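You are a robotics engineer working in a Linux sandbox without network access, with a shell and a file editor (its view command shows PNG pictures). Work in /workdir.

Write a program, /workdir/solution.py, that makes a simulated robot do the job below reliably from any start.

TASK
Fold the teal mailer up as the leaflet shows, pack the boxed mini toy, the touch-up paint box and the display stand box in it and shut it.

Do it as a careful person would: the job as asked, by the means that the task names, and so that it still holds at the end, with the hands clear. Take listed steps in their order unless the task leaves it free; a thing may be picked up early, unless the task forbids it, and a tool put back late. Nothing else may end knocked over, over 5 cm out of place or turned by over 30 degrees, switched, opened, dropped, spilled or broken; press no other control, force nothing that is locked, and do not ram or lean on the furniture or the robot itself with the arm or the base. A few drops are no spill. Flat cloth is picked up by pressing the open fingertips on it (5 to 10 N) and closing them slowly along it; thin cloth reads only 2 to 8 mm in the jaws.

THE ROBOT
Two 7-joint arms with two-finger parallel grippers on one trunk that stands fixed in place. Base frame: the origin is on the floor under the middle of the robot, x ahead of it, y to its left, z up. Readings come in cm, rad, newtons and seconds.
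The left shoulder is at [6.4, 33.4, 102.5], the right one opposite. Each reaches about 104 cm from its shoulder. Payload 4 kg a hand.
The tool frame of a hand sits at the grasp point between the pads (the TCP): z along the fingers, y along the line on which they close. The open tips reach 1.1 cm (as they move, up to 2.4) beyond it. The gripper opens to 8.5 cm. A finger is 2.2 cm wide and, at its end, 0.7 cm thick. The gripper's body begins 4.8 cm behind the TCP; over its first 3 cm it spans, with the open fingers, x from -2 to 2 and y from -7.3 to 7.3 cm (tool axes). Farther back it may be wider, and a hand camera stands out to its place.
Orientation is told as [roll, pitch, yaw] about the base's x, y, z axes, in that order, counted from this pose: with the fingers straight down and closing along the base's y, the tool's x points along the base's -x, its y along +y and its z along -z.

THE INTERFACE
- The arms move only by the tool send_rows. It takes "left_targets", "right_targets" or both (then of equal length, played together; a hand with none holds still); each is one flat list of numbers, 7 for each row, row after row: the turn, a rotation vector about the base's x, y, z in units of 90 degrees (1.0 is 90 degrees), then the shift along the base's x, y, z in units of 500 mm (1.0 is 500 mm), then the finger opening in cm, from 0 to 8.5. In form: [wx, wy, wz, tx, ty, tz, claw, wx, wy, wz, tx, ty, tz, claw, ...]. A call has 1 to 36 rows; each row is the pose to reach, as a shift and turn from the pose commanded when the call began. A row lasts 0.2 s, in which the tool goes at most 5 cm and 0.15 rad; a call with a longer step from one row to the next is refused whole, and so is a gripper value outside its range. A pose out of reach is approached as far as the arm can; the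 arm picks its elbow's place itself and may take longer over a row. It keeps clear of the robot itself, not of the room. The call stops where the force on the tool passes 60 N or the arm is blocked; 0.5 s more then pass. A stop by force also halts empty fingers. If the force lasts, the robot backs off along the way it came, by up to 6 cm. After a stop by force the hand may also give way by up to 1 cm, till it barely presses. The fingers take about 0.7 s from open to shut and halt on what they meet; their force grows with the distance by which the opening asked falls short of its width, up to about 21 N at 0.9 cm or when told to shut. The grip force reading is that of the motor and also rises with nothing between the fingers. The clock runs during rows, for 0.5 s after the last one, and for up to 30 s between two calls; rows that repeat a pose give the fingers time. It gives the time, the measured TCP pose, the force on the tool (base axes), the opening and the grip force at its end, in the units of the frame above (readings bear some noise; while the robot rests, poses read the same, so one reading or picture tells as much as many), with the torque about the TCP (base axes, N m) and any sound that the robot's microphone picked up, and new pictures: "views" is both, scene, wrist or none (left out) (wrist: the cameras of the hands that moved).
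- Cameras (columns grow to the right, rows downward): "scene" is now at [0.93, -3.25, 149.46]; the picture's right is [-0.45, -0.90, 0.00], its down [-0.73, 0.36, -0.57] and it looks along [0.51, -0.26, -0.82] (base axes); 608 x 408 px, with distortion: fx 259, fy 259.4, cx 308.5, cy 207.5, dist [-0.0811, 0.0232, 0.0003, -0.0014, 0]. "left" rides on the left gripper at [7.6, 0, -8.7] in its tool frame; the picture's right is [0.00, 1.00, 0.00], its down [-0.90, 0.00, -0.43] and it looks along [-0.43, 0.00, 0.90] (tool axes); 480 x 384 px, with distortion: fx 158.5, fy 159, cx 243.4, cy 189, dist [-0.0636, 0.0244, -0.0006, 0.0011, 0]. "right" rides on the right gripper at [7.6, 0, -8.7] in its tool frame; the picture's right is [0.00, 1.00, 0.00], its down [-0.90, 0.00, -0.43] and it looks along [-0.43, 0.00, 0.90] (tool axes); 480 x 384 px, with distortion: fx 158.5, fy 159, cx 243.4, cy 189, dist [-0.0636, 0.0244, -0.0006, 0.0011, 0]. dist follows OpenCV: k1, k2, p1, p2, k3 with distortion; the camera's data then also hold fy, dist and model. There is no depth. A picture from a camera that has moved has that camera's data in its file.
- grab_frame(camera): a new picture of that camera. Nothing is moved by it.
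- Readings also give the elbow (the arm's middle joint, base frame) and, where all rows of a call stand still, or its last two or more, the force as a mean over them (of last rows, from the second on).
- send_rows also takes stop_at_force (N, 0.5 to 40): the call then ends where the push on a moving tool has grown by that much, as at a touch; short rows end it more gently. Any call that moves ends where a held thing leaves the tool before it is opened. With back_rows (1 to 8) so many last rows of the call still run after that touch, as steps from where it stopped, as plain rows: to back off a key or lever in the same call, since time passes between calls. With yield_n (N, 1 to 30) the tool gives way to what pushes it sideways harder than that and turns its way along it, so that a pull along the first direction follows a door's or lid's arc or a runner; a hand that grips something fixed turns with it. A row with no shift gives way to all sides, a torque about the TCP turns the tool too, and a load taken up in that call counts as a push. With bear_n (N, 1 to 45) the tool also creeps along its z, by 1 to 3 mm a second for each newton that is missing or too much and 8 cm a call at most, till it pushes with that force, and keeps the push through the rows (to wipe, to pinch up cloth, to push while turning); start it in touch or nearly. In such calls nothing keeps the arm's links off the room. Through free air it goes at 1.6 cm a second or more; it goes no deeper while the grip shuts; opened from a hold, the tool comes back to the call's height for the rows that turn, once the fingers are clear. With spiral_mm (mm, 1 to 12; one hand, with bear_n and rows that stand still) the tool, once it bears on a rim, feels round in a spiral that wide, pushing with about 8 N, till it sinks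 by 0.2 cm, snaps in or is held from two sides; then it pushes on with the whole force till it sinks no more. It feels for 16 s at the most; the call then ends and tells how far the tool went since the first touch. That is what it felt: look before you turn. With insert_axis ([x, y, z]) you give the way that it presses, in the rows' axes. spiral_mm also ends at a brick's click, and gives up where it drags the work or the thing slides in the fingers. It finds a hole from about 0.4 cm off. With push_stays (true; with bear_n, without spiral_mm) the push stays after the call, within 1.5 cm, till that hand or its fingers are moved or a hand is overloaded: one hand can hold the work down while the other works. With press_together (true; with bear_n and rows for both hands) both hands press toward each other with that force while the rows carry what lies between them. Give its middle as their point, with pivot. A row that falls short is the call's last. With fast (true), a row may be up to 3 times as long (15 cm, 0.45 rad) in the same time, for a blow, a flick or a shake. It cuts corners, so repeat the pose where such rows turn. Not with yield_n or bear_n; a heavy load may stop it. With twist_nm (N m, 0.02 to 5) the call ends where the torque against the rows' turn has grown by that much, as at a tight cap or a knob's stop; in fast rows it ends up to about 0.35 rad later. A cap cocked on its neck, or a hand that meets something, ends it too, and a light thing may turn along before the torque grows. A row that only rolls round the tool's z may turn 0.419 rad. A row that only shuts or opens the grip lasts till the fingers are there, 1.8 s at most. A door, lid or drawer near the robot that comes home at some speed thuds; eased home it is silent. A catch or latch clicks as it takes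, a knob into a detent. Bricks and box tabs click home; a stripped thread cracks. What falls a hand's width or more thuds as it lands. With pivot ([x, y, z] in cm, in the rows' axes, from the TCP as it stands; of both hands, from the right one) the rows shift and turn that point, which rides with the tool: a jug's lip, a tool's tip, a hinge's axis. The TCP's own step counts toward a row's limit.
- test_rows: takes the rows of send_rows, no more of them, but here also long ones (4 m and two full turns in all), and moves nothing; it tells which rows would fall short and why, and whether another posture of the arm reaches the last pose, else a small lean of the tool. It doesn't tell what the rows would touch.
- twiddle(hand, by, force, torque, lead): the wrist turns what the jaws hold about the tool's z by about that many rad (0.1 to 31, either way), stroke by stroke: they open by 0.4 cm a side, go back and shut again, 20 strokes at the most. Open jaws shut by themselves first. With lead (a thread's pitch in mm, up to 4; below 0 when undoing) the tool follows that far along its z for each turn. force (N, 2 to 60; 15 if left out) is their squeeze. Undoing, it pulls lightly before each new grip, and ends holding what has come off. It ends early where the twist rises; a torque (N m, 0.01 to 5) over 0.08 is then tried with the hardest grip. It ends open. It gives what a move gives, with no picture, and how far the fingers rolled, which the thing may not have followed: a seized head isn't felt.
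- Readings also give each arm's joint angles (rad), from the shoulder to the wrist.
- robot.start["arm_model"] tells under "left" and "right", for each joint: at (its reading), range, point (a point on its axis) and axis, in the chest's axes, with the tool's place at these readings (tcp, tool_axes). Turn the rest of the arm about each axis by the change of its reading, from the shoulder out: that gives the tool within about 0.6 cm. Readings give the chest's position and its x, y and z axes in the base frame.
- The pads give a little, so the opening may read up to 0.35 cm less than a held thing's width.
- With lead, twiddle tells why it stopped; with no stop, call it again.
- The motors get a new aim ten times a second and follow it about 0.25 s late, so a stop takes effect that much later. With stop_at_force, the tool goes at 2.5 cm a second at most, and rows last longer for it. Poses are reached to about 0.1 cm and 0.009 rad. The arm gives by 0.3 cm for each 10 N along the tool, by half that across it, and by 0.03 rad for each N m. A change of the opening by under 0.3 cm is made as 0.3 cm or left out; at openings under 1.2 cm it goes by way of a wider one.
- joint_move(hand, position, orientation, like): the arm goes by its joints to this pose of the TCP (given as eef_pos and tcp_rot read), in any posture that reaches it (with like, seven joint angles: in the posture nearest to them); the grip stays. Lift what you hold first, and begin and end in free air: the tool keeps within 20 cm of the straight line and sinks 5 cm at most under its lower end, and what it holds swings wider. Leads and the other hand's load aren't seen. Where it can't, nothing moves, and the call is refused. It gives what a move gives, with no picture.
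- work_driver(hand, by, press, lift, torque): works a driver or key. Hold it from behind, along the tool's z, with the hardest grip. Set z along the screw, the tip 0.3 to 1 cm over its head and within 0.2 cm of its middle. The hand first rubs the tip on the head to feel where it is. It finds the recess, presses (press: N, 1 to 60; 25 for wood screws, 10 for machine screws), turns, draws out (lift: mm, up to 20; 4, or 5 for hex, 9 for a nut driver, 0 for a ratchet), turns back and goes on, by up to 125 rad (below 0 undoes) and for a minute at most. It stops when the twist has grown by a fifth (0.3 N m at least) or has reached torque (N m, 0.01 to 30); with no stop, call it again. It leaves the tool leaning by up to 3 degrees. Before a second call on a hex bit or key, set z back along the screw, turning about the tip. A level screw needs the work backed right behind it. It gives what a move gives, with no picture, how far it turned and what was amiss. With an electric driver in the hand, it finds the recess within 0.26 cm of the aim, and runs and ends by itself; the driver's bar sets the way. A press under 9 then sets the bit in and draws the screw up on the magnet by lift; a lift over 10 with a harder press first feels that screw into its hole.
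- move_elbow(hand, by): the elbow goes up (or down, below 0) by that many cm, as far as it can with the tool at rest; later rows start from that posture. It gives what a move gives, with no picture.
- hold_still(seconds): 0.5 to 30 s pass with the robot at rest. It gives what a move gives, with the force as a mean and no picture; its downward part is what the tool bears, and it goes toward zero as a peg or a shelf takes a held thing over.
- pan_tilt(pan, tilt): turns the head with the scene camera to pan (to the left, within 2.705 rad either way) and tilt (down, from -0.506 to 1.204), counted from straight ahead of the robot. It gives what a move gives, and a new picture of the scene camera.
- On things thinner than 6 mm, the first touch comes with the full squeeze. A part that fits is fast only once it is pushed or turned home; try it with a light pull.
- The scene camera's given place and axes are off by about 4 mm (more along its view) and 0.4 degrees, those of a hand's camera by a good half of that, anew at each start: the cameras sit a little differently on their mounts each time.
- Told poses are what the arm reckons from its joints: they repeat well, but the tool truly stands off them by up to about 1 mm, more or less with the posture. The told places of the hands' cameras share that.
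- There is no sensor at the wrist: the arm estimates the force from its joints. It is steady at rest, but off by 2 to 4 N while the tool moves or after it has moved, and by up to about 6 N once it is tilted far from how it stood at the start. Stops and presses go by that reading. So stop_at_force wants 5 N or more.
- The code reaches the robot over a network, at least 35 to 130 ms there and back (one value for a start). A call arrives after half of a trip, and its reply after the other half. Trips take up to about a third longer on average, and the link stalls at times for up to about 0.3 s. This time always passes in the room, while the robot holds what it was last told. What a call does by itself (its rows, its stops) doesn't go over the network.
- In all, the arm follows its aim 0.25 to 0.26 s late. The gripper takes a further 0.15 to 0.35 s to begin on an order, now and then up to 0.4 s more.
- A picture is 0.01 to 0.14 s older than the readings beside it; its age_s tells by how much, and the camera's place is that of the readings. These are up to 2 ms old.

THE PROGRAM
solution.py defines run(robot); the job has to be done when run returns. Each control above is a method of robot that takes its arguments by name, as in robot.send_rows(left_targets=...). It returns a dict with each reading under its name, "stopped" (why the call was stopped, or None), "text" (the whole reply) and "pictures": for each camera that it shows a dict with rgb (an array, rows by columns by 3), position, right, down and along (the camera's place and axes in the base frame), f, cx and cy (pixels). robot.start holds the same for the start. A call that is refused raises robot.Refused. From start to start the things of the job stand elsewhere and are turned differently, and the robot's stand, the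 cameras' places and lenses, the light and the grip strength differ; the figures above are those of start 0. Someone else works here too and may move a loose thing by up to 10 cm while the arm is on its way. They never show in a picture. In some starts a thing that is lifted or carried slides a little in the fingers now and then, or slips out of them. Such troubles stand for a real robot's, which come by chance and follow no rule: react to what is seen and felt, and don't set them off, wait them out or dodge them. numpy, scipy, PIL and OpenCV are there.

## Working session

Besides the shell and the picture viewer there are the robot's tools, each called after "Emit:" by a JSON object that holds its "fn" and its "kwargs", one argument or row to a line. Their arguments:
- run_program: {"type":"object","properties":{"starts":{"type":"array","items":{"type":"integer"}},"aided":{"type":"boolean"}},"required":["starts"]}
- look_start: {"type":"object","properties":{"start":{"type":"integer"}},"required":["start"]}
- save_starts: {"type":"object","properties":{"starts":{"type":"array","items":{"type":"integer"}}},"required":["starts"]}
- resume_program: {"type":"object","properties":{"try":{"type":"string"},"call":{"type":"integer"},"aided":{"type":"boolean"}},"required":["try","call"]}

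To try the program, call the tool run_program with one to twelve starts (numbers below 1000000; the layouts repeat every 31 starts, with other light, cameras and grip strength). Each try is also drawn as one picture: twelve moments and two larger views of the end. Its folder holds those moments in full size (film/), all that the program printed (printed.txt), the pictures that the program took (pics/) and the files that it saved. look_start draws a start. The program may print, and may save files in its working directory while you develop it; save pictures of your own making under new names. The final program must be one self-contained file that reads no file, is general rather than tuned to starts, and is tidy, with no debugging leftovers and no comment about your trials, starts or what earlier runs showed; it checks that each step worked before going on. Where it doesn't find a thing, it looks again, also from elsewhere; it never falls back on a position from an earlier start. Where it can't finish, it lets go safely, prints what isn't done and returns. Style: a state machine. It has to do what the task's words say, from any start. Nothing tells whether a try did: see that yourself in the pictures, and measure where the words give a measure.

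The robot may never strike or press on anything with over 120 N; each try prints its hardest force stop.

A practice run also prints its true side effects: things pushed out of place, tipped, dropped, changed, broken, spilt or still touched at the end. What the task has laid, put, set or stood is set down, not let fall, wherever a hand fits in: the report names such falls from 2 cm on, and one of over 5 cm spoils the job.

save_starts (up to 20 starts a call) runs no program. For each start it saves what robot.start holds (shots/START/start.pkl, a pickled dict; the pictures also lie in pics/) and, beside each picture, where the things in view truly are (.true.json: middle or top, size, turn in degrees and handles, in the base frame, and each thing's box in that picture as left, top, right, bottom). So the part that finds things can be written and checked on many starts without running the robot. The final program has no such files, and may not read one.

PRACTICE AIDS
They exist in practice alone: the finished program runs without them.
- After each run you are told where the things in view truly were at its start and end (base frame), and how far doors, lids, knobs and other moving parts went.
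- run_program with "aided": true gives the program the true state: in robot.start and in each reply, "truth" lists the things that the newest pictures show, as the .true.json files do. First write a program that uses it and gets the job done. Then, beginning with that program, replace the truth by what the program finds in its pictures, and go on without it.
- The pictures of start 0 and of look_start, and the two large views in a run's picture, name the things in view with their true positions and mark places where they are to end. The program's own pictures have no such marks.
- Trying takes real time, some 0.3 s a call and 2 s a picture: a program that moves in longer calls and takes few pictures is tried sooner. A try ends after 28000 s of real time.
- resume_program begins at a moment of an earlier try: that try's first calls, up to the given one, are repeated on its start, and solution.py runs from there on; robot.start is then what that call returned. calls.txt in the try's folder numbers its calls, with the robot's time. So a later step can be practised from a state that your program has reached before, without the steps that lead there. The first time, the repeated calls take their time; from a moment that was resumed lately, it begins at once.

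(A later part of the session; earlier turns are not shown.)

```bash
cd /workdir && sed -n 1,330p src/f_job.py
```

```text
# ---------------------------------------------------------------- the job

CREASE_RANGE = {'back': (0, 100), 'front': (0, 100), 'lid': (-20, 95), 'flap': (0, 120)}
SHUT_SIDE = ('outer', 'top', 'inner')
CARRY_HEIGHT = 3.2
PACKING_SIDE = {'display stand box': 1, 'touch-up paint box': -1, 'boxed mini toy': 0}


class Job:
    """A state machine. Each state first checks what was last seen: where its aim is met it names the
    next state, and otherwise it acts, looks again and stays."""

    TRIES = {'clear the way': 9, 'overhang': 6, 'ears': 8, 'side walls': 6, 'pack': 14, 'wings': 6}

    def __init__(self, robot):
        self.robot, self.hands = robot, Hands(robot)
        self.states = {'survey': self.survey, 'clear the way': self.clear_the_way, 'overhang': self.overhang,
                       'back crease': self.back_crease, 'front wall': self.front_wall,
                       'work place': self.work_place, 'back wall': self.back_wall, 'ears': self.ears,
                       'side walls': self.side_walls, 'pack': self.pack, 'lid place': self.lid_place,
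                       'wings': self.wings, 'flap': self.flap, 'shut': self.shut}
        self.state, self.tries = 'survey', Counter()
        self.frame = self.table = self.planner = self.carried = None
        self.mounts = {}
        self.angles, self.loose = {}, []
        self.items, self.packed, self.locked = {}, [], []

    def run(self):
        while self.state != 'done':
            self.tries[self.state] += 1
            if self.tries[self.state] > self.TRIES.get(self.state, 4) + 1:
                names = list(self.states)
                print('Not done:', ', '.join(names[names.index(self.state):]))
                return
            try:
                self.state = self.states[self.state]() or self.state
            except (Trouble, self.robot.Refused) as trouble:
                print(f'{self.state}: {trouble}')
                self.recover()
        print('The mailer is folded, packed and shut.')

    def recover(self):
        for step in (self.put_down, self.let_go, self.look):
            try:
                step()
            except (Trouble, self.robot.Refused) as trouble:
                print(f'recovering: {trouble}')

    # ---- looking

    def view(self, camera='scene'):
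        picture = self.robot.grab_frame(camera=camera)['pictures'][camera]
        return View(picture, self.hands.solids(), camera, self.mounts.get(camera, np.zeros(6)))

    def views(self):
        return [self.view(camera) for camera in CAMERAS]

    def card(self, frame=None, angles=None):
        return np.vstack([cover(o) for o in mailer_outlines(frame or self.frame, self.angles if angles is None else angles)])

    def item_points(self, but=None):
        tops = [item.frame.to_base(cover(item_corners(item.size)[[1, 3, 7, 5]]) - (0, 0, drop))
                for name, item in self.items.items() if name != but for drop in (0, 1)]
        return np.vstack(tops + [np.zeros((0, 3))])

    def scenery(self, but=None):
        return np.vstack([self.card(), self.item_points(but)])

    def stand_by(self, sides=SIDES):
        for s in sorted(sides, key=lambda s: self.hands.sent[s].p[2]):
            goal = self.planner.look_pose(s, self.frame, self.card())
            if length(goal.p - self.hands.sent[s].p) > 2.5 or self.hands.sent[s].w:
                self.travel(s, goal)

    def look(self):
        """Brings both hands aside, and finds the mailer and the angles of its loose creases."""
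        for _ in range(3):
            if self.angles.get('rocked'):
                self.settle()
            self.stand_by()
            views = self.views()
            if not self.measure(views):
                shifts = product(*[(0, -4, 4, -8, 8, -12, 12)] * 2, (0, -15, 15, -30, 30))
                self.frame = search_mailer(views[0], [self.frame.moved(*shift) for shift in shifts], self.angles,
                                           self.table.leaflet)
                self.measure(views)
            elif not self.angles.get('rocked'):
                return views
        raise Trouble('the mailer does not look as it should')

    def settle(self):
        """Presses the base of a blank that has rocked back onto its lid down again."""
        pin = max((pin_base(s) for s in SIDES), key=lambda pin: min(
            3, self.planner.room(poses_of(pin), self.frame.origin, self.frame.yaw)[0]) - self.hands.sent[pin.side].p[2] / 50)
        self.approach(pin.side, raised(pin.pose, 5), False)
        self.go(pin.side, [pin.pose], 0.6)
        self.angles['rocked'] = 0
        self.lift(pin.side, 6)

    def measure(self, views):
        """Fits the mailer's place and its loose creases to the views; tells whether they agree with it."""
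        matches = mailer_matches(views, self.frame, self.angles, self.table.leaflet, 9, 2)
        frame, angles = self.frame, dict(self.angles)

        def score(change):
            return sum(m.score(mailer_outlines(frame, {**angles, **change})) for m in matches)
        for _ in range(2):
            if 10 < angles.get('back', 0) < 55:
                angles['rocked'] = max((0, 1), key=lambda rocked: score({'rocked': rocked}))
            for crease in self.loose:
                low, high = CREASE_RANGE.get(crease, (-10, 100))
                expected = self.angles.get(crease, 0)
                angles[crease] = max([expected] + list(range(low, high + 1, 10)),
                                     key=lambda a: score({crease: a}) - min(30, abs(a - expected)))
            frame, angles = fit_mailer(matches, frame, angles, self.loose)
        self.fit = matches[0].agreement(mailer_outlines(frame, angles))[0]
        if self.fit > 0.75:
            self.frame, self.angles = frame, angles
        return self.fit > 0.75

    def check_unmoved(self):
        matches = mailer_matches([self.view()], self.frame, self.angles, self.table.leaflet, 6, 2)
        frame = fit_mailer(matches, self.frame, self.angles)[0]
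        fits = [matches[0].agreement(mailer_outlines(f, self.angles))[0] for f in (self.frame, frame)]
        if fits[0] < 0.66 or (frame.apart(self.frame) > 1.5 and fits[1] > fits[0] + 0.03):
            raise Trouble('the mailer has moved')

    def on_the_table(self, point):
        return self.table.inside(point) > -25 and self.table.gap(point) > 0 and not (self.locked and self.in_the_box(point))

    def in_the_box(self, points):
        return box_distance(self.frame.from_base(points)[..., :2], (-8.6, -6), (8.6, 6)) < 0

    def is_packed(self, name, views):
        """An item that was set in counts unless it shows only outside; one that was lost, if it shows only inside."""
        if name in self.items:
            return False
        patches = [shrink(view.item_colour(name) & enclosed(view.teal()), 1) for view in views]
        inside = any(self.in_the_box(view.lift(patch, 2)).sum() > 12 for view, patch in zip(views, patches))
        outside = any(find_item(view, name, self.on_the_table) for view in views)
        return (inside or not outside) if name in self.packed else (inside and not outside)

    def find_items(self, views, needed=ITEMS):
        """Finds the items on the table; for those that are needed it looks from other places too."""
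        sure = set(self.packed) | {name for name, item in self.items.items() if item.close_up}
        for swing in (0, 35, -35):
            for s in SIDES if swing else ():
                pose, spin = self.planner.look_pose(s, self.frame, self.card()), rz(swing * s)
                pose = Pose(self.frame.origin + spin @ (pose.p - self.frame.origin) + (0, 0, 8), spin @ pose.R, 0)
                if self.planner.hand_room(s, pose) > 0:
                    self.travel(s, pose)
            for name, view in product(ITEMS, self.views() if swing else views):
                found = name not in sure and find_item(view, name, self.on_the_table)
                if found and (found.in_sight > 0.85 or name not in self.items):
                    self.items[name] = found
                    sure |= {name} if found.in_sight > 0.85 else set()
            if sure >= set(needed):
                return
        if any(name not in self.items for name in needed):
            raise Trouble('not in sight: ' + ', '.join(name for name in needed if name not in self.items))

    # ---- moving, in the mailer's frame

    def go(self, side, poses, step=1.3, frame=None, touch=None):
        return self.hands.move({side: [(frame or self.frame).place(pose) for pose in poses]}, step, touch)

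    def travel(self, side, goal, but=None):
        """Takes a hand through free air to a goal; the other hand makes way first, if it is idle."""
        if self.idle(side) and self.hands.twisted(side) and length(goal.p - self.hands.sent[side].p) > 12:
            self.make_way(side, [self.hands.sent[-side]])
        detours = self.frame.to_base([(25 * side, -4, 0), (18 * side, -16, 0), (25 * side, 14, 0)])
        task = side, goal, self.scenery(but), self.table, detours, self.loaded(side)
        route = self.hands.plan(*task)
        if self.idle(-side) and min(self.hands.other_arm_gap(side, pose) for pose in route) < 5:
            self.make_way(-side, route)
            route = self.hands.plan(*task)
        self.hands.move({side: route})

    def loaded(self, side):
        return bool(self.carried) and self.carried.side == side

    def idle(self, side):
        return self.hands.sent[side].p[2] > TABLE_Z + 12.5 and not self.loaded(side)

    def make_way(self, side, poses):
        """Takes a hand back, away from these poses of the other one, and untwists its arm there."""
        points = np.vstack([hand_points(pose).reshape(-1, 3)[::7] for pose in poses] + [self.card()])
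        goal = self.planner.aside(side, points)
        if length(goal.p - self.hands.sent[side].p) > 1:
            try:
                self.hands.move({side: self.hands.plan(side, goal, self.scenery(), self.table)})
            except Trouble:
                if not self.idle(side):
                    raise
                self.hands.unwind(side, goal)
        if self.hands.twisted(side):
            self.hands.unwind(side, goal)

    def approach(self, side, pose, check=True):
        """Goes to a pose by the mailer, and makes sure on the way that the mailer is still there."""
        if check:
            self.travel(side, self.frame.place(raised(pose, max(3, 10 - pose.p[2]))))
            self.check_unmoved()
        self.travel(side, self.frame.place(pose))

    def lift(self, side, height):
        pose = self.hands.sent[side]
        self.hands.move({side: [raised(pose, max(0, TABLE_Z + height - pose.p[2]))]})

    def let_go(self):
        """Opens the hands that are at work and draws them back along their fingers, then up."""
        for s in sorted(SIDES, key=lambda s: self.hands.force(s)[2]):
            if not self.idle(s):
                self.hands.grip(s, min(8.5, max(self.hands.sent[s].w, self.hands.read(s, 'gripper_width') + 2.5)))
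                pose = self.hands.sent[s]
                self.hands.move({s: [pose._replace(p=pose.p - 6 * pose.R[:, 2])]}, 1.5)
                self.lift(s, 13)

    def pin(self, pin):
        """Presses the card down. An arm that presses slips away from its shoulder, so it aims back toward it."""
        touch = raised(pin.pose, 0.8)
        self.approach(pin.side, touch)
        home = (self.frame.from_base(self.hands.arms[pin.side].shoulder) - touch.p) * (1, 1, 0)
        pressed = touch._replace(p=touch.p + 0.2 * pin.depth * home / length(home) - (0, 0, 0.55 + pin.depth))
        self.go(pin.side, [pressed], 0.6)
        if self.hands.force(pin.side)[2] < 8 * pin.depth - 3:
            raise Trouble('the finger bears on nothing')

    def stroke(self, stroke, expected, step=1.3):
        self.approach(stroke.side, stroke.out[0], False)
        self.go(stroke.side, stroke.out[1:], step)
        self.hands.wait(stroke.seconds)
        self.go(stroke.side, stroke.back, 2)
        self.angles.update(expected)

    def around_front_wall(self, side, lean):
        """Open fingers on either side of the front wall, as it leans."""
        return on_front_wall(side, 4.5, -6.25 - 5 * cos(self.angles['front']), lean)

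    def hold_front_wall(self, side, lean=36):
        around, grip = self.around_front_wall(side, lean), on_front_wall(side, lean=lean)
        self.approach(side, raised(around, 4.5))
        self.go(side, [around, grip._replace(p=(around.p + grip.p) / 2, w=1.5), grip], 2)
        if not 0.15 < self.hands.grip(side, 0) < 0.8:
            raise Trouble('the front wall is not in the fingers')

    def release_front_wall(self, side, lean=36):
        around = self.around_front_wall(side, lean)
        self.go(side, [around] * 4 + [raised(around, 6)], 2)

    def carry_mailer(self, place):
        """Slides the mailer to a place by its front wall."""
        way = way_between(self.frame, place)
        side, lean = max(product(SIDES, (0, 18, 36)), key=lambda how: min(
            [self.planner.hand_room(how[0], frame.place(on_front_wall(how[0], lean=how[1]))) for frame in way] + [6]) - how[1] / 50)
        grip = on_front_wall(side, lean=lean)
        self.make_way(-side, [frame.place(grip) for frame in way])
        self.hold_front_wall(side, lean)
        self.hands.move({side: [frame.place(raised(grip, 0.2)) for frame in way] + [place.place(grip)]}, 1.0)
        self.frame = place
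        self.release_front_wall(side, lean)
        self.look()

    # ---- handling the items

    def pick(self, name, grasp):
        """Takes an item up, after a last look at it from close by."""
        item, side = self.items[name], grasp.side
        hover = grasp.pose._replace(p=grasp.pose.p - 4 * grasp.pose.R[:, 2] + (0, 0, 1.5))
        self.travel(side, item.frame.place(hover), but=name)
        for camera in (HAND[side], 'scene'):
            found = find_item(self.view(camera), name, lambda p: length(p - item.frame.origin) < 16)
            if found and found.in_sight > 0.6:
                break
        else:
            del self.items[name]
            raise Trouble(f'the {name} is gone')
        seen = Frame(*found.frame.origin[:2], item.frame.yaw + wrap(2 * (found.frame.yaw - item.frame.yaw)) / 2)
        self.items[name] = found._replace(frame=seen, close_up=True)
        in_reach = self.planner.hand_room(side, seen.place(grasp.pose)) > -0.3
        if seen.apart(item.frame, 3) > 2.5 or found.size != item.size or not in_reach:
            raise Trouble(f'the {name} has moved')
        if self.go(side, [hover, grasp.pose], 1, seen, touch=8):
            raise Trouble(f'the fingers met something by the {name}')
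        if not -0.55 < self.hands.grip(side, grasp.width - 0.9) - grasp.width < 0.3 + 7 * abs(sin(2 * unaim(grasp.pose.R)[0])) / 2:
            raise Trouble(f'the {name} is not in the fingers')
        self.carried = grasp
        del self.items[name]
        self.hands.move({side: [raised(self.hands.sent[side], CARRY_HEIGHT)]}, 1)

    def check_load(self):
        if self.hands.read(self.carried.side, 'gripper_width') < self.carried.width - 0.6:
            self.carried = None
            raise Trouble('the item has slipped out of the fingers')

    def carry(self, goal):
        self.check_load()
        self.travel(self.carried.side, goal._replace(w=self.hands.sent[self.carried.side].w))
        self.check_load()

    def put_down(self, floor=0.0, spare=2.0):
        """Lowers what is carried, straight down, till it stands, and lets go of it."""
        if self.carried:
            self.check_load()
            (side, held, width), pose = self.carried, self.hands.sent[self.carried.side]
            self.hands.move({side: [raised(pose, TABLE_Z + floor + held.p[2] - 0.1 - pose.p[2])]}, 0.6, touch=7)
            self.carried = None
            self.hands.grip(side, min(8.5, width + spare))
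            self.hands.move({side: [raised(self.hands.sent[side], 3)]}, 1)

    def park(self, name, keep_out, mailer):
        """Sets an item down where it is out of the way and can be packed from."""
        item, others = self.items[name], [item for other, item in self.items.items() if other != name]
        later = np.vstack([self.card(mailer, WALLS_UP), self.item_points(name)])
        grasp, place = self.planner.parking(item, others, keep_out, mailer, self.scenery(name), later)
        if not grasp:
            return False
        self.pick(name, grasp)
        self.carry(place.place(raised(square(grasp.pose), CARRY_HEIGHT)))
        self.put_down()
        self.items[name] = item._replace(frame=place, close_up=False)
        return True

    # ---- the states

    def survey(self):
        """Finds the blank, the table and the items, and tunes the cameras on the blank."""
        self.mounts = {}
```

```bash
cd /workdir && sed -n 330,640p src/f_job.py; cat dev_tail.py
```

```text
        self.mounts = {}
        for pan in (None, 0, -0.7, 0.7):
            if pan is not None:
                self.hands.take_in(self.robot.pan_tilt(pan=pan, tilt=0.9))
            first = self.views()
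            self.frame = find_blank(first[0])
            if self.frame:
                break
        else:
            raise Trouble('the mailer is not in sight')
        self.mounts, self.frame = tune_cameras(first, self.frame)
        self.table, before = Table(first[0], self.frame), self.frame
        self.planner = Planner(self.hands.arms, self.table)
        views = self.look()
        self.mounts, self.frame = tune_cameras(views + first if self.frame.apart(before) < 1 else views, self.frame)
        self.table = self.planner.table = Table(views[0], self.frame)
        self.find_items(views)
        return 'clear the way'

    def outlines_of_items(self):
        return {name: item.frame.to_base(cover(item_corners(item.size)[[0, 2, 6, 4]], 3)) for name, item in self.items.items()}

    def walls_place(self, start, cost):
        def room(origins, yaw):
            return np.minimum(self.planner.wall_room(origins, yaw), np.maximum(self.planner.lid_room(origins, yaw), 0) + 2.5)
        return self.planner.work_place(start, room, [(c, cost) for c in self.outlines_of_items().values()])

    def clear_the_way(self):
        """While the blank is still flat, moves the items that would be run over or be hard to reach later."""
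        if len(self.items) < len(ITEMS):
            self.find_items(self.look())
        outlines = self.outlines_of_items()
        edge = self.planner.edge_place(self.frame, outlines.values())[0]
        place = self.walls_place(edge, 1.2)

        def keep_out(points):
            return np.min([footprint_gap(way_between(self.frame, edge), FLAT_PARTS, points),
                           footprint_gap(way_between(edge, place), LOW_PARTS, points) - 1,
                           footprint_gap([place], WORK_PARTS, points)], axis=0)
        for name in sorted(self.items, key=lambda n: length(self.items[n].frame.origin)):
            later = np.vstack([self.card(place, WALLS_UP), self.item_points(name)])
            if keep_out(outlines[name]).min() < -0.3 or self.planner.packing_grasp(self.items[name], place, later)[0] < 0.3:
                if self.tries[self.state] < self.TRIES[self.state] and self.park(name, keep_out, place):
                    self.find_items(self.look())
                    return None
        return 'overhang'

    def overhang(self):
        """Drags the blank till its front sticks out over the table's edge."""
        place, side = self.planner.edge_place(self.frame, self.outlines_of_items().values(),
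                                              4 if self.tries[self.state] == 1 else 1)
        if self.planner.short_of_edge(self.frame, side) < 0.3 and place.apart(self.frame) < 3:
            return 'back crease'
        shift = place.origin - self.frame.origin
        shift *= 1.3 + 0.8 / length(shift)
        pin = max((pin_for_drag(s) for s in SIDES), key=lambda p: self.planner.room(
            poses_of(p), [self.frame.origin, place.origin], self.frame.yaw).min())
        self.stand_by([-pin.side])
        self.pin(pin)
        pose = self.hands.sent[pin.side]
        self.hands.move({pin.side: [pose._replace(p=pose.p + shift)]}, 0.8)
        self.frame = place
        self.lift(pin.side, 4)
        self.look()
        return None

    def front_side(self):
        return max(SIDES, key=lambda s: min(self.planner.room_for(front_work, s, self.frame.origin, self.frame.yaw)[0], 3)
                   - 4 * max(0, self.planner.short_of_edge(self.frame, s)))

    def back_crease(self):
        """Breaks the back crease, so that the lid stands off the table and a finger can get under it."""
        self.loose, s = ['back'], self.front_side()
        if self.planner.short_of_edge(self.frame, s) > 1:
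            return 'overhang'
        if self.angles.get('back', 0) > 17:
            return 'front wall'
        self.pin(pin_back_wall(-s))
        self.stroke(swing_stroke(s), {})
        self.lift(-s, 8)
        self.angles.update({'back': 30, 'rocked': 1})
        self.look()
        return None

    def front_wall(self):
        self.loose, s = ['front', 'back'], self.front_side()
        angle, tries = self.angles.get('front', 0), self.tries[self.state]
        if angle > (72 if tries < 3 else 64):
            return 'work place'
        if angle < 35 and self.planner.short_of_edge(self.frame, s) > 1:
            return 'overhang'
        self.pin(pin_base(-s))
        self.stroke(front_stroke(s, angle, min(160, 145 + 5 * tries)), {'front': 78}, 1.0)
        self.lift(-s, 9)
        self.look()
        return None

    def bring_in_reach(self, enough=0.5):
        """Unless the blank has enough room, turns it so that each hand can work on its own side."""
        now = self.planner.wall_room(self.frame.origin, self.frame.yaw)[0]
        place = self.walls_place(self.frame, 6) if now < enough else self.frame
        better = self.planner.wall_room(place.origin, place.yaw)[0] > now + 1
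        if better:
            self.carry_mailer(place)
        return better

    def work_place(self):
        return None if self.tries[self.state] < 4 and self.bring_in_reach(2) else 'back wall'

    def back_wall(self):
        self.loose, tries = ['back', 'front'], self.tries[self.state]
        if self.angles['back'] > (86.5 if tries < 4 else 80):
            return 'ears'
        self.bring_in_reach()
        s = self.planner.best_side(back_work, self.frame)
        self.pin(pin_side(-s))
        self.stroke(back_stroke(s, self.angles['back'], min(174, 165 + 3 * tries)), {'back': 89}, 1.8)
        self.lift(-s, 5)
        self.look()
        return None

    def ears(self):
        for s in SIDES:
            walls = [wall for wall in ('back', 'front') if self.angles.get((wall + ' ear', s), 0) < 62]
            if walls:
                self.bring_in_reach()
                self.loose = [(wall + ' ear', s) for wall in walls] + ['back', 'front']
                self.pin(pin_side(-s))
                for wall in walls:
                    self.stroke(ear_stroke(s, wall, self.angles[wall]), {(wall + ' ear', s): 85})
                self.lift(-s, 5)
                self.look()
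                return None
        return 'side walls'

    def side_walls(self):
        """Rolls each side's strip up and over the ears, till its tabs click into the base."""
        if len(self.locked) == 2:
            return 'pack'
        s = -self.locked[0] if self.locked else -1
        self.bring_in_reach()
        if not self.locked and self.angles['back'] < 89:
            self.square_back_wall()
        self.stand_by()
        self.hold_front_wall(-s)
        self.roll(s)
        if self.hands.grip(s, 0) > 0.6:
            self.angles.update({(part, s): 90 for part in SHUT_SIDE})
            if self.lock(s):
                self.locked.append(s)
                self.angles.update({'front': 90, 'back': 89, ('front ear', s): 90, ('back ear', s): 90})
        else:
            self.hands.grip(s, 3)
        self.loose = [(part, s) for part in SHUT_SIDE if s not in self.locked] + ['back', 'front']
        self.lift(s, 10)
        self.release_front_wall(-s)
        self.look()
        return None

    def square_back_wall(self):
        s = self.planner.best_side(back_work, self.frame)
        self.pin(pin_side(-s))
        self.stroke(nudge_stroke(s, self.angles['back']), {'back': 90})
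        self.lift(-s, 5)

    def roll(self, s):
        """The hand on the front wall tips the blank, so that the other one gets under the strip and can roll it."""
        under, lifting, standing, rolling = side_wall_paths(s)
        angle, pivot = (9.5, 9.4) if self.locked else (7, 22.5)
        self.approach(s, under[0], False)
        self.go(-s, [tipped(-s, angle, pivot)], 0.5)
        self.go(s, under[1:])
        self.hands.move({-s: [self.frame.place(tipped(-s, a, pivot)) for a in (angle / 2, 0)],
                         s: [self.frame.place(pose) for pose in lifting]}, 1.0)
        self.go(s, standing, 1.5)
        self.go(s, rolling, 0.9)

    def lock(self, s):
        """Pinches the rolled wall and rocks it till its tabs have slid over their slots, then presses on
        its top; tells whether the tabs clicked."""
        clicks = self.hands.clicks
        for depth in (2.0, 2.4, 2.8):
            self.go(s, [on_side_wall(s, 0)])
            for rock in (8, 8, 10, 12, 14, 16):
                if self.hands.read(s, 'gripper_width') > 1.15:
                    self.go(s, [on_side_wall(s, 0, share * rock) for share in (1, -1, -1, 0, 0)], 0.4)
            self.go(s, [on_side_wall(s, 0, rock) for rock in (16, 16, 0, 0)], 0.4)
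            self.hands.grip(s, 3)
            self.go(s, [raised(on_side_wall(s, 3), 6.5), over_side_wall(s, 8)], 2)
            self.go(s, [over_side_wall(s, 6.9), over_side_wall(s, 6.9 - depth)], 0.5)
            self.hands.wait(4)
            self.go(s, [over_side_wall(s, 8)])
            if self.hands.clicks > clicks:
                return True
            self.go(s, [raised(on_side_wall(s, 5), 6.5), on_side_wall(s, 5)], 2)
        return False

    def pack(self):
        """Sets the two low boxes in and slides them to the sides, then sets the toy between them."""
        self.loose = ['lid']
        views = self.look()
        self.packed = [name for name in ITEMS if self.is_packed(name, views)]
        name = next((name for name in PACKING_SIDE if name not in self.packed), None)
        if not name:
            return 'lid place'
        self.find_items(views, [name])
        grasp = self.planner.packing_grasp(self.items[name], self.frame, self.scenery(name))[1]
        if not grasp:
            if not self.park(name, lambda points: footprint_gap([self.frame], ((14, -8, 10),), points), self.frame):
                raise Trouble(f'there is no way to take the {name}')
            return None
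        s, way, low = grasp.side, PACKING_SIDE[name], grasp.pose.p[2] + 2 * HALF_CARD
        self.pick(name, grasp)
        self.carry(self.frame.place(in_mailer(16 * s, low + 3, y=-1)))
        self.check_unmoved()
        width = self.hands.sent[s].w
        self.go(s, [in_mailer(x, low + z, width) for x, z in ((15 * s, 7.3), (2.1 * way, 7.3), (2.1 * way, 2.5))], 2)
        self.put_down(2 * HALF_CARD, 0.7 if way else 0.4)
        self.packed.append(name)
        if way:
            self.go(s, [in_mailer(-1.5 * way, low + 3, y=0.6)] * 4)
            if not self.go(s, [in_mailer(x * way, 1.0, y=0.6) for x in (-1.5, 1.9)], 0.5, touch=10):
                self.go(s, [in_mailer(1.2 * way, 1.0, y=0.6)])
        self.lift(s, 10)
        return None

    def lid_place(self):
        if self.planner.lid_room(self.frame.origin, self.frame.yaw)[0] > 1:
            return 'wings'
        place = self.planner.work_place(self.frame, self.planner.lid_room, [])
        if place.apart(self.frame) < 2.5:
            return 'wings'
        self.carry_mailer(place)
        return None

    def wings(self):
        for s in SIDES:
            if self.angles.get(('wing', s), 0) < 72:
                self.loose = [('wing', s), 'lid']
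                self.hold_front_wall(-s)
                self.stroke(wing_stroke(s), {('wing', s): 83})
                self.release_front_wall(-s)
                self.look()
                return None
        return 'flap'

    def flap(self):
        self.loose, s = ['flap', 'lid'], self.planner.best_side(flap_work, self.frame)
        if self.angles.get('flap', 0) > 38:
            return 'shut'
        self.hold_front_wall(-s)
        lid = self.angles.get('lid', 0) + self.angles['back'] - 90
        self.approach(s, flap_grip(s, lid, 0, 5, 8), False)
        self.go(s, [flap_grip(s, lid, 0, 5), flap_grip(s, 0, 0)], 2)
        if self.hands.grip(s, 0) < 0.15:
            raise Trouble('the flap is not in the fingers')
        self.go(s, flap_path(s))
        self.hands.wait(4)
        self.go(s, [flap_grip(s, -3, 75), flap_grip(s, 0, 57)])
        self.hands.grip(s, 4)
        self.go(s, [flap_grip(s, 0, 57, 4, 9)], 2)
        self.angles['flap'] = 54
        self.stand_by([s])
        self.release_front_wall(-s)
        self.look()
        return None

    def shut(self):
        self.loose, s = ['lid', 'flap'], self.planner.best_side(tuck_work, self.frame)
        if self.angles.get('lid', 0) > 84 and self.angles['flap'] > 78:
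            return 'done'
        self.approach(-s, on_side_top(-s, 8))
        self.go(-s, [on_side_top(-s, 5.9)], 0.5)
        lowering, entering, pressing = tuck_paths(s)
        self.approach(s, lowering[0], False)
        self.go(s, lowering[1:], 1.0)
        self.go(s, entering, 0.6)
        self.go(s, pressing[:1])
        self.go(s, pressing[1:], 0.5)
        self.hands.wait(5)
        self.angles.update({'lid': 90, 'flap': 90, ('wing', 1): 89, ('wing', -1): 89})
        self.lift(s, 14)
        self.lift(-s, 12)
        self.look()
        return None


WALLS_UP = {'front': 90, 'back': 89, **{(part, s): 90 for s in SIDES for part in ('front ear', 'back ear') + SHUT_SIDE}}


def run(robot):
    Job(robot).run()


# ================================================================ DEVELOPMENT ONLY
import base64, pickle, time, traceback
RESUME = None
STOP_AT = None
#HOOK
LOG = open('log.txt', 'w')
def log(*a):
    print(*a, file=LOG, flush=True)
def f1(v, n=1):
    return '[' + ' '.join(f'{x:.{n}f}' for x in np.ravel(v)) + ']'
TRUE = {'front': 'front wall', 'back': 'back wall', 'lid': 'lid', 'flap': 'lid flap'}
for _s in SIDES:
    for _a, _b in (('front ear', 'front ear'), ('back ear', 'back ear'), ('outer', 'outer wall'), ('top', 'wall top'), ('inner', 'inner wall'), ('wing', 'lid wing')):
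        TRUE[_a, _s] = HAND[_s] + ' ' + _b
def short(k):
    return k if isinstance(k, str) else ''.join(w[0] for w in k[0].split()) + 'RL'[k[1] < 0]
JOINTS = []
class Spy:
    def __init__(s, robot, n):
        s._r, s.start, s.Refused, s.n, s.truth, s.job, s.t = robot, robot.start, robot.Refused, n, {}, None, 0
        s.see(robot.start)
    def see(s, r):
        s.t = r.get('time_s', s.t)
        for t in r.get('truth') or []:
            s.truth[t['name']] = dict(t, n=s.n)
    def __getattr__(s, name):
        f = getattr(s._r, name)
        def call(**k):
            who = '>'.join(x.name for x in traceback.extract_stack()[:-1] if x.name not in ('run', '<module>', 'wrapped', 'go', 'move') and x.filename == traceback.extract_stack()[-1].filename)
            try:
                r = f(**k)
            except s.Refused as e:
                log('   REFUSED', who, e); raise
            s.n += 1; s.see(r)
            if name != 'grab_frame':
                o = f'  {s.n} {who}'
                for h in HAND.values():
                    if h + '_targets' in k or name != 'send_rows':
                        R = tool_axes(r[h + '_tcp_rot']); w = r[h + '_gripper_width']; p = vec(r[h + '_eef_pos']) + R[:, 2] * tip_length(w)
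                        fr = s.job.frame if s.job and s.job.frame else Frame(0, 0, 0)
                        o += f" {h[0]}{len(k.get(h + '_targets', [])) // 7} p{f1(fr.from_base(p))} F{f1(vec(r[h + '_contact_force']) @ fr.R, 0)} w{w:.2f}"
                        q = vec(r[h + '_joint angles'])
                        JOINTS.append((s.n, h, q))
                        if (np.abs(q) > (2.9, 2.1, 2.9, 2.45, 2.9, 1.95, 2.9)).any(): o += ' Q' + f1(q)
                log(o, *([r['stopped']] if r['stopped'] else []), *[l for l in r['text'].splitlines() if l.startswith('heard')])
            return r
        return call
def report(job, spy):
    if not job.frame: return ''
    o = f'M({job.frame.x:.1f} {job.frame.y:.1f} {job.frame.yaw:.0f})'
    m = spy.truth.get('teal mailer')
    if m and m['n'] > spy.n - 6:
        o += f" err{f1((vec(job.frame.x, job.frame.y, 0) - (*m['centre'][:2], 0)) @ job.frame.R[:, :2])} {wrap(job.frame.yaw - m['yaw']):.1f}" + (f" tilt{m['tilt']}" if m['tilt'] else '')
    o += ' fit%.2f' % getattr(job, 'fit', 0)
    for k, name in TRUE.items():
        t = spy.truth.get('teal mailer ' + name) or (spy.truth.get('teal mailer tuck flap') if k == 'flap' else None)
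        est = job.angles.get(k, 0); tr = t['now'] if t and t['n'] > spy.n - 6 else None
        if k in job.loose or (tr is not None and abs(tr - est) > 9):
            o += f' {short(k)}={est:.0f}' + (f'/{tr:.0f}' if tr is not None else '')
    for k, it in job.items.items():
        t = spy.truth.get(k)
        if t and t['n'] > spy.n - 6 and job.state in ('survey', 'clear the way', 'pack'):
            o += f" {k.split()[-2]}{f1(it.frame.origin[:2] - t['centre'][:2])}{wrap(2 * (it.frame.yaw - t['yaw'])) / 2:.0f}"
    for k in job.packed:
        t = spy.truth.get(k)
        if t and m and job.state in ('pack', 'lid place'):
            o += f" {k.split()[-2]}@{f1(Frame(*m['centre'][:2], m['yaw']).from_base(t['centre']))}{wrap(2 * (t['yaw'] - m['yaw'])) / 2:.0f}"
    return o
def freeze(x):
    if isinstance(x, Frame): return ('#F', x.x, x.y, x.yaw)
    if isinstance(x, Table): return ('#T', freeze(x.__dict__))
    if isinstance(x, Pose): return ('#P', [freeze(v) for v in x])
    if isinstance(x, Found): return ('#I', [freeze(v) for v in x])
    if isinstance(x, Counter): return ('#C', dict(x))
    if isinstance(x, dict): return {k: freeze(v) for k, v in x.items()}
    if isinstance(x, list): return [freeze(v) for v in x]
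    if isinstance(x, tuple): return tuple(freeze(v) for v in x)
    return x
def thaw(x):
    if isinstance(x, tuple) and x and isinstance(x[0], str) and x[0].startswith('#'):
        if x[0] == '#F': return Frame(*x[1:])
        if x[0] == '#C': return Counter(x[1])
        if x[0] == '#T':
            t = Table.__new__(Table); t.__dict__ = thaw(x[1]); return t
        return {'#P': Pose, '#I': Found}[x[0]](*thaw(x[1]))
    if isinstance(x, dict): return {k: thaw(v) for k, v in x.items()}
    if isinstance(x, list): return [thaw(v) for v in x]
    if isinstance(x, tuple): return tuple(thaw(v) for v in x)
    return x
def tr(job, spy, tag='', keys=(), s=None):
    n = spy.n; get = lambda k: spy.truth.get('teal mailer ' + TRUE[k]) or spy.truth.get('teal mailer tuck flap' * (k == 'flap')) or {'n': -1}
    for c in CAMERAS:
        spy.grab_frame(camera=c)
        if all(get(k)['n'] > n for k in keys): break
    g = lambda k: get(k)['now'] if get(k)['n'] > n else np.nan
    m = spy.truth['teal mailer']; fr = Frame(*m['centre'][:2], m['yaw'])
    o = f'{tag:8s} {spy.n} d{f1(job.frame.from_base(fr.origin)[:2])}{wrap(fr.yaw - job.frame.yaw):.1f} ' + ' '.join(f'{short(k)}={g(k):.1f}' for k in keys)
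    if m['tilt']: o += f" tilt{m['tilt']}"
    if s:
        a = np.cumsum([g((k, s)) for k in SHUT_SIDE]); tip = vec(9.3, .125) + sum(l * vec(cos(x), sin(x)) for l, x in zip((6.35, .65, 6.22), a))
        h = job.hands; o += f" tip{f1(tip, 2)} F{f1(h.force(s) @ job.frame.R, 0)} w{h.read(s, 'gripper_width'):.2f} clicks{h.clicks}"
    print(o); log(o)
class Halt(BaseException): pass
def run(robot):
    memory = pickle.loads(base64.b64decode(RESUME)) if RESUME else None
    spy = Spy(robot, memory['n'] if memory else 0)
    if memory: spy.start = memory['start']
    job = spy.job = Job(spy); first = {k: v for k, v in spy.start.items() if k not in ('pictures', 'truth')}; saved = {}; t0 = time.time()
    if memory:
        job.__dict__.update(thaw(memory['job'])); job.tries[job.state] -= 1
        job.hands.sent, job.hands.readings, job.hands.clicks = thaw(memory['sent']), memory['readings'], memory['clicks']
        job.planner = Planner(job.hands.arms, job.table)
    if 'experiment' in globals():
        spy.n = AT_CALL; job.hands.readings = dict(robot.start)
        job.hands.sent = {s: job.hands.measured(s, (lambda w: 0 if w < 1.1 else min(w, 8.5))(job.hands.read(s, 'gripper_width'))) for s in SIDES}
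        try: experiment(job, spy)
        except Exception: print(traceback.format_exc()[-700:])
        if not globals().get('GO_ON'): return
    trail = []
    def wrapper(name, f):
        def wrapped():
            saved[spy.n] = saved.get(spy.n) or dict(n=spy.n, start=first, sent=freeze(job.hands.sent), clicks=job.hands.clicks,
                readings={k: v for k, v in job.hands.readings.items() if k not in ('pictures', 'truth')},
                job=freeze({k: v for k, v in job.__dict__.items() if k not in ('robot', 'hands', 'states', 'planner')}))
            pickle.dump(saved, open('ckpt.pkl', 'wb'))
            if name == STOP_AT: raise Halt
            n = spy.n
            try:
                return f()
            except Exception as e:
                log('!!', name, spy.n, repr(e)); raise
            finally:
                if spy.n > n:
                    log(f'== {name} {n}-{spy.n} t{spy.t:.0f}', report(job, spy)); trail.append(f'{name[:6]}{n}')
        return wrapped
    job.states = {k: wrapper(k, f) for k, f in job.states.items()}
    try:
        job.run()
    except Halt:
        pass
    except Exception:
        print(traceback.format_exc()[-700:]); log(traceback.format_exc())
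    pickle.dump(JOINTS, open('joints.pkl', 'wb'))
    log('real %.0f s' % (time.time() - t0))
```

```bash
cd /workdir && cat src/b_vision.py
```

```text
# ---------------------------------------------------------------- seeing

def swell(mask, radius):
    return cv2.dilate(mask.astype(np.uint8), np.ones((2 * radius + 1,) * 2, np.uint8)) > 0


def blobs(mask):
    """The connected parts of a mask, largest first."""
    _, labels, stats, _ = cv2.connectedComponentsWithStats(mask.astype(np.uint8))
    return [labels == i + 1 for i in np.argsort(-stats[1:, cv2.CC_STAT_AREA])[:12]]


def shrink(mask, radius):
    return ~swell(~mask, radius)


def enclosed(mask):
    """A mask with its narrow gaps closed and its holes filled."""
    closed = shrink(swell(mask, 2), 2).astype(np.uint8)
    rims = cv2.findContours(closed, cv2.RETR_EXTERNAL, cv2.CHAIN_APPROX_SIMPLE)[0]
    return cv2.drawContours(closed, rims, -1, 1, cv2.FILLED) > 0


class View:
    """A picture freed of distortion, with its camera and the part of it that the robot may hide."""

    def __init__(self, picture, robot_boxes, camera='scene', mount=np.zeros(6)):
        self.K = vec((picture['f'], 0, picture['cx']), (0, picture.get('fy', picture['f']), picture['cy']), (0, 0, 1))
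        self.camera, self.told = camera, (vec(picture['position']), vec(picture['right'], picture['down'], picture['along']))
        self.remount(mount)
        rgb = cv2.undistort(np.ascontiguousarray(picture['rgb'], np.uint8), self.K, vec(picture.get('dist', [0] * 5)))
        self.rgb = cv2.GaussianBlur(rgb.astype(np.float32), (0, 0), 0.6)
        self.hue, self.saturation, self.value = cv2.split(cv2.cvtColor(self.rgb / 255, cv2.COLOR_RGB2HSV))
        self.hidden = self.region(robot_boxes) | swell(self.value < 0.17, 1)

    def remount(self, mount):
        """Puts the camera off its told place by a shift and a turn, both in its own axes."""
        position, axes = self.told
        self.position, self.axes = position + mount[:3] @ axes, Rotation.from_rotvec(np.radians(mount[3:])).as_matrix() @ axes

    def project(self, points):
        local = (points - self.position) @ self.axes.T
        local[..., 2] = np.maximum(local[..., 2], 0.5)
        return (local @ self.K.T)[..., :2] / local[..., 2:]

    def lift(self, mask, height=0.0):
        """Where the pixels of a mask lie, if they show something at this height over the table."""
        rays = np.c_[columns, rows, np.ones(len(rows))] @ np.linalg.inv(self.K).T @ self.axes
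        rays = rays[rays[:, 2] < -0.1]
        return self.position + rays * ((TABLE_Z + height - self.position[2]) / rays[:, 2:])

    def region(self, solids):
        """The pixels that these convex solids, given by their corners, cover."""
        mask = np.zeros(self.value.shape, np.uint8)
        for corners in solids:
            if ((corners - self.position) @ self.axes[2]).min() > 1.5:
                cv2.fillConvexPoly(mask, cv2.convexHull(np.round(self.project(corners)).astype(np.int32)), 1)
        return mask > 0

    def teal(self):
        red, green, blue = cv2.split(self.rgb)
        return (green - red > 0.14 * (green + red) + 2) & (blue > red)

    def wood(self):
        return (self.hue > 22) & (self.hue < 44) & (self.saturation > 0.44) & (self.value > 0.4) & ~self.hidden

    def mailer_weights(self, leaflet=None, box=False):
        """For each pixel, from 1 (shows the mailer) through 0 (can't tell) to -1 (doesn't).
        Once the mailer is a box, its contents and the print on its lid don't speak against it."""
        teal = self.teal()
        shade = self.rgb[..., 1] - self.rgb[..., 0]
        high, low = (f(shade, np.ones((5, 5), np.uint8)) for f in (cv2.dilate, cv2.erode))
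        ramp = np.clip((2 * shade - high - low) / (high - low + 1) * 1.5, -1, 1)
        weights = np.where(swell(teal, 1) & swell(~teal, 2), ramp, 2.0 * teal - 1)
        weights[self.hidden & (weights < 0)] = 0
        if box:
            weights[shrink(enclosed(teal), 1) & (weights < 0)] = 0
        if leaflet is not None:
            weights[self.region([leaflet]) & (weights > 0)] *= 0.25
        return weights.astype(np.float32)

    def wood_colour(self):
        wood = self.wood()
        return (np.median(self.hue[wood]), np.median(self.saturation[wood])) if wood.sum() > 200 else (32, 0.57)

    def item_colour(self, name):
        """The pixels of an item's colour, which is judged against the wood of the table."""
        hue, saturation = self.wood_colour()
        if name == 'touch-up paint box':
            return (self.hue > 250) & (self.hue < 335) & (self.saturation > 0.2) & (self.value > 0.15)
        if name == 'display stand box':
            return (self.hue > hue + 6.5) & (self.hue < 66) & (self.saturation > saturation - 0.12) & (self.value > 0.3)
        redder = (self.saturation - saturation) / 0.2 + np.minimum((hue - self.hue) / 6, 1)
        return (self.hue > 8) & (self.hue < hue - 1) & (redder > 0.95) & (self.value > 0.3)


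class Match:
    """Scores outlines in space by how well they cover what a view shows of a thing."""

    def __init__(self, view, weights, around, zoom):
        self.view, self.zoom = view, zoom
        pixels, size = view.project(around), vec(weights.shape[::-1])
        self.corner = np.clip(pixels.min(axis=0) - 4, 0, size - 2).astype(int)
        end = np.clip(pixels.max(axis=0) + 4, self.corner + 2, size).astype(int)
        crop = weights[self.corner[1]:end[1], self.corner[0]:end[0]]
        self.weights = cv2.resize(crop, None, fx=zoom, fy=zoom, interpolation=cv2.INTER_LINEAR)

    def draw(self, outlines):
        mask = np.zeros(self.weights.shape, np.uint8)
        pixels = (self.view.project(np.vstack(outlines)) - self.corner + 0.5) * self.zoom - 0.5
        pixels = np.round(np.clip(pixels, -5000, 5000) * 16).astype(np.int32)
        for part in np.split(pixels, np.cumsum([len(o) for o in outlines])[:-1]):
            cv2.fillConvexPoly(mask, cv2.convexHull(part), 1, cv2.LINE_8, 4)
        return mask

    def score(self, outlines):
        mask = self.draw(outlines)
        return cv2.mean(self.weights, mask)[0] * cv2.countNonZero(mask) / self.zoom ** 2

    def agreement(self, outlines):
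        """Shared area over joint area of the outlines and the thing seen, and how much of them is in sight."""
        mask, seen = self.draw(outlines) > 0, self.weights > 0.1
        shared = (mask & seen).sum()
        wrong = (mask & (self.weights < -0.3)).sum() + (~mask & (self.weights > 0.3)).sum()
        return shared / max(1, shared + wrong), (mask & (np.abs(self.weights) > 0.1)).sum() / max(1, mask.sum())


def climb(score, start, steps, rounds=(1, 0.25)):
    """The values near the given ones that score best."""
    best, steps = vec(start), vec(steps)
    for size in rounds:
        simplex = np.vstack([np.zeros(len(best)), np.eye(len(best))]) * size
        best = best + steps * minimize(lambda x: -score(best + steps * x), simplex[0], method='Nelder-Mead',
                                       options=dict(initial_simplex=simplex, xatol=0.03, fatol=0.5,
                                                    maxfev=70 * len(best))).x
    return best


def mailer_outlines(frame, angles):
    return [frame.to_base(outline) for outline in fold(angles).values()]


def mailer_matches(views, frame, angles, leaflet, room, zoom):
    points = np.vstack(list(fold(angles).values()))
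    around = frame.to_base(box_corners(points.min(axis=0) - (room, room, 0), points.max(axis=0) + room))
    box = all(angles.get(('inner', s)) for s in SIDES)
    return [Match(view, view.mailer_weights(leaflet, box), around, zoom) for view in views]


def fit_mailer(matches, frame, angles, creases=(), fixed=False):
    """Refines the mailer's place, unless it is fixed, and the angles of the named creases."""
    def state(values):
        place = frame if fixed else Frame(*values[len(creases):])
        return place, {**angles, **dict(zip(creases, values))}

    def score(values):
        outlines = mailer_outlines(*state(values))
        return sum(m.score(outlines) for m in matches) - 0.5 * np.sum(((values - start) / steps) ** 2)

    start = vec([angles.get(c, 0) for c in creases] + [frame.x, frame.y, frame.yaw] * (not fixed))
    steps = vec([6] * len(creases) + [0.8, 0.8, 3] * (not fixed))
    return state(climb(score, start, steps))


def search_mailer(view, frames, angles, leaflet):
    """The best of many places for the mailer, refined."""
    matches = mailer_matches([view], frames[0], angles, leaflet, 35, 1)
    shape = list(fold(angles).values())
    ranked = sorted(frames, key=lambda f: -matches[0].score([f.to_base(o) for o in shape]))
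    fits = [fit_mailer(matches, frame, angles)[0] for frame in ranked[:3]]
    return max(fits, key=lambda f: matches[0].score(mailer_outlines(f, angles)))


def find_blank(view):
    """The flat blank's place, wherever it is in the view, or None."""
    parts = blobs(view.teal())
    if not parts or parts[0].sum() < 1500:
        return None
    x, y, _ = view.lift(parts[0]).mean(axis=0)
    frames = [Frame(x + dx, y + dy, yaw).moved(0, -4.5)
              for yaw in range(-180, 180, 10) for dx, dy in product((0, -4, 4), repeat=2)]
    frame = search_mailer(view, frames, {}, None)
    match = Match(view, np.minimum(view.mailer_weights(), 1.0 * swell(parts[0], 2)).astype(np.float32),
                  np.vstack(mailer_outlines(frame, {})), 1)
    fit, in_sight = match.agreement(mailer_outlines(frame, {}))
    return frame if fit > 0.8 and in_sight > 0.4 else None


def blank_rim():
    """Points along the outer edge of the flat blank, and the outward direction at each."""
    outlines, rim = [outline[:, :2].astype(np.float32) for outline in fold({}).values()], []
    for outline in outlines:
        for a, b in zip(outline, np.roll(outline, -1, axis=0)):
            outward = vec(b[1] - a[1], a[0] - b[0]) / length(b - a)
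            outward *= np.sign(outward @ (a - outline.mean(axis=0)))
            rim += [((*point, 0), (*outward, 0)) for point in np.linspace(a, b, int(length(b - a) / 0.7) + 2)[1:-1]
                    if max(cv2.pointPolygonTest(o, (point + outward).tolist(), True) for o in outlines) < -0.8]
    return vec(rim).transpose(1, 0, 2)


def trace_rim(view, frame, points, outward):
    """The rim's points that a view shows, the pixels where it shows them and the outward direction there."""
    facing = ((frame.from_base(view.position) - points) * outward).sum(axis=1) > 0
    points = points + np.outer(~facing, (0, 0, 2 * HALF_CARD))
    pixels, beyond, along = (view.project(frame.to_base(points + 0.2 * way)) for way in (0, outward, outward @ rz(90)))
    across = (along - pixels)[:, ::-1] * (1, -1) / length(along - pixels)[:, None]
    across *= np.sign((across * (beyond - pixels)).sum(axis=1))[:, None]
    line = (pixels[:, None] + np.linspace(-4, 4, 17)[:, None] * across[:, None]).astype(np.float32)
    shade, teal, hidden = (cv2.remap(layer.astype(np.float32), line, None, cv2.INTER_LINEAR, borderValue=1) for layer in (
        view.rgb[..., 1] - view.rgb[..., 0], view.teal(), view.hidden | (view.value == 0)))
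    good = (teal[:, :2].min(axis=1) == 1) & (teal[:, -2:].max(axis=1) == 0) & (hidden.max(axis=1) == 0)
    inner, outer = shade[good, :2].mean(axis=1, keepdims=True), shade[good, -2:].mean(axis=1, keepdims=True)
    offset = np.clip((shade[good] - outer) / (inner - outer), 0, 1).sum(axis=1, keepdims=True) / 2 - 4.25
    return points[good], pixels[good] + offset * across[good], across[good]


def tune_cameras(views, frame):
    """How each camera really sits on its mount, and where the flat blank is, from all views of it together."""
    rim, doubt = blank_rim(), np.outer((1, 0.6, 0.6), (0.4, 0.4, 0.7, 0.4, 0.4, 0.4))

    def settle(values):
        mounts = dict(zip(CAMERAS, values[4:].reshape(3, 6) * doubt))
        for view in views:
            view.remount(mounts[view.camera])
        return mounts, frame.moved(*values[:3])

    def errors(values):
        place = settle(values)[1]
        return np.concatenate([values[3:]] + [
            np.tanh(((view.project(place.to_base(points)) - pixels) * across).sum(axis=1) + 0.3 * values[3])
            for view, (points, pixels, across) in zip(views, traces)])
    found = np.zeros(22)
    for _ in range(4):
        traces = [trace_rim(view, settle(found)[1], *rim) for view in views]
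        found = least_squares(errors, found, max_nfev=8).x
    return settle(found)


class Table:
    """The wooden table and the leaflet on it, in a frame at its front left corner."""

    THICKNESS = 2.5
    LEAFLET_WIDTH, LEAFLET_DEPTH, LEAFLET_HEIGHT, LEAFLET_LEAN = 42, 15.5, 28.5, 17

    def __init__(self, view, blank):
        near = swell(view.region(mailer_outlines(blank, {})), 4)
        wood = swell(shrink(view.wood(), 1), 1)
        parts = [part for part in blobs(wood) if (part & near).any()]
        if not parts:
            raise Trouble('the table is not in sight')
        points = view.lift(np.any(parts, axis=0))
        points = points[length(points - blank.origin) < 65]
        self.frame = Frame(0, 0, self.heading(points, blank.yaw))
        local, eye = self.frame.from_base(points), self.frame.from_base(view.position)
        low, high = np.percentile(local, (0.1, 99.9), axis=0)
        low += np.maximum(low - eye, 0) * self.THICKNESS / eye[2]
        high -= np.maximum(eye - high, 0) * self.THICKNESS / eye[2]
        self.frame = self.frame.moved(*low[:2])
        self.width, self.depth = (high - low)[:2]
        self.find_leaflet(view)

    @staticmethod
    def heading(points, near):
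        """The heading for which the most of the table's outline runs along the front and the sides."""
        hull = cv2.convexHull(points[:, :2].astype(np.float32))[:, 0]
        rim = np.vstack([np.linspace(a, b, int(length(b - a) * 2) + 1) for a, b in zip(hull, np.roll(hull, -1, 0))])

        def support(yaw):
            x, y = (rim @ rz(yaw)[:2, :2]).T
            return np.exp(-np.min([x - x.min(), x.max() - x, y - y.min(), y.max() - y], axis=0)).sum()
        return max(near + np.arange(-45, 45, 0.5), key=support)

    def find_leaflet(self, view):
        """The leaflet is a board that leans back; it shows white where the table would show wood."""
        def board(x, foot, height):
            return self.frame.to_base([(x + end * self.LEAFLET_WIDTH / 2, foot + along * sin(self.LEAFLET_LEAN),
                                        along * cos(self.LEAFLET_LEAN)) for end in SIDES for along in (0, height)])

        def score(values):
            return match.score([board(*values, self.LEAFLET_HEIGHT)]) - 2 * abs(values[0] - self.width / 2) - 2 * values[1]
        wood = view.wood()
        white = (view.saturation < 0.33) & (view.value > 0.8 * np.median(view.value[wood])) & ~view.hidden
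        top = self.frame.to_base(box_corners((0, 0, 0), (self.width, self.depth, 0)))
        match = Match(view, ((1.0 * white - wood) * view.region([top])).astype(np.float32), top, 2)
        start = max(product(self.width / 2 + np.arange(-6, 7, 2), self.depth * np.arange(0.6, 0.9, 0.02)), key=score)
        self.leaflet_x, self.leaflet_foot = climb(score, start, (1, 1))
        self.leaflet = board(self.leaflet_x, self.leaflet_foot - 1, self.LEAFLET_HEIGHT + 2)

    def inside(self, points):
        """How far points lie inside the table's free top."""
        x, y, _ = np.moveaxis(self.frame.from_base(points), -1, 0)
        return np.min([x, self.width - x, y, self.leaflet_foot + 8 - y], axis=0)

    def gap(self, points):
        """How far points are from the leaflet and from the wall behind the table."""
        x, y, z = np.moveaxis(self.frame.from_base(points) - (self.leaflet_x, self.leaflet_foot, 0), -1, 0)
        outside = np.stack([np.abs(x) - self.LEAFLET_WIDTH / 2, z * sin(self.LEAFLET_LEAN) - y * cos(self.LEAFLET_LEAN),
                            z - self.LEAFLET_HEIGHT], axis=-1)
        return np.minimum(box_distance(outside, -100, 0), self.LEAFLET_DEPTH - y) - 0.7


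Found = namedtuple('Found', 'frame size quality in_sight close_up', defaults=[False])


def item_patches(view, name, allowed, height):
    """The parts of a view that may show an item. Print and glare cut its colour up, so patches that lie
    close are taken together, both without and with the pale spots that touch them."""
    colour = shrink(swell(view.item_colour(name), 1), 1)
    pale = (view.saturation < view.wood_colour()[1] - 0.1) & ~view.teal()
    labellings = [cv2.connectedComponents((colour | (pale & (view.value > least))).astype(np.uint8))[1]
                  for least in (0.85, 0.7, 0.4)]
    patches = [(patch, view.lift(patch, height)) for patch in blobs(colour)]
    patches = [(patch, points.mean(axis=0)) for patch, points in patches if len(points) > 15]
    patches = [(patch, middle) for patch, middle in patches if allowed(middle)]
    for first, middle in patches:
        joined = np.any([patch for patch, other in patches
                         if length(other - middle) < 0.55 * ITEMS[name][1] and patch.sum() > 0.12 * first.sum()], axis=0)
        yield joined
        for labels in labellings:
            grown = np.isin(labels, labels[joined])
            if 1.03 < grown.sum() / joined.sum() < 4:
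                joined = grown
                yield joined


def find_item(view, name, allowed, floor=0.0):
    """Where an item lies in a view, flat or on its side, among the places that pass the test 'allowed'; or None."""
    (width, depth, height), hidden, results = ITEMS[name], view.hidden | swell(view.teal(), 1), []
    for patch in item_patches(view, name, allowed, floor + height / 2):
        x, y, _ = view.lift(patch, floor + height / 2).mean(axis=0)
        solid = np.zeros(patch.shape, np.uint8)
        cv2.fillConvexPoly(solid, cv2.convexHull(cv2.findNonZero(patch.astype(np.uint8))), 1)
        weights = cv2.GaussianBlur(np.where(hidden, solid, 2.0 * solid - 1).astype(np.float32), (0, 0), 0.7)
        match = Match(view, weights, Frame(x, y, 0).to_base(box_corners((-8, -8, 0), (8, 8, 6))), 3)
        for size, doubt in (((width, depth, height), 1), ((height, depth, width), 0.85)):
            corners = item_corners(size) + (0, 0, floor)

            def outline(values):
                blur = np.clip(values[3], -0.15, 0.35) * np.sign(corners - corners.mean(axis=0))
                return [Frame(*values[:3]).to_base(corners + blur)]

            def score(values):
                return match.score(outline(values))
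            best = climb(score, max(((x, y, yaw, 0.1) for yaw in range(0, 180, 10)), key=score), (0.6, 0.6, 10, 0.15))
            fit, in_sight = match.agreement(outline(best))
            results.append(Found(Frame(*best[:3]), size, fit * doubt, in_sight))
    best = max(results, key=lambda found: found.quality * found.in_sight, default=None)
    return best if best and best.quality > 0.55 else None
```

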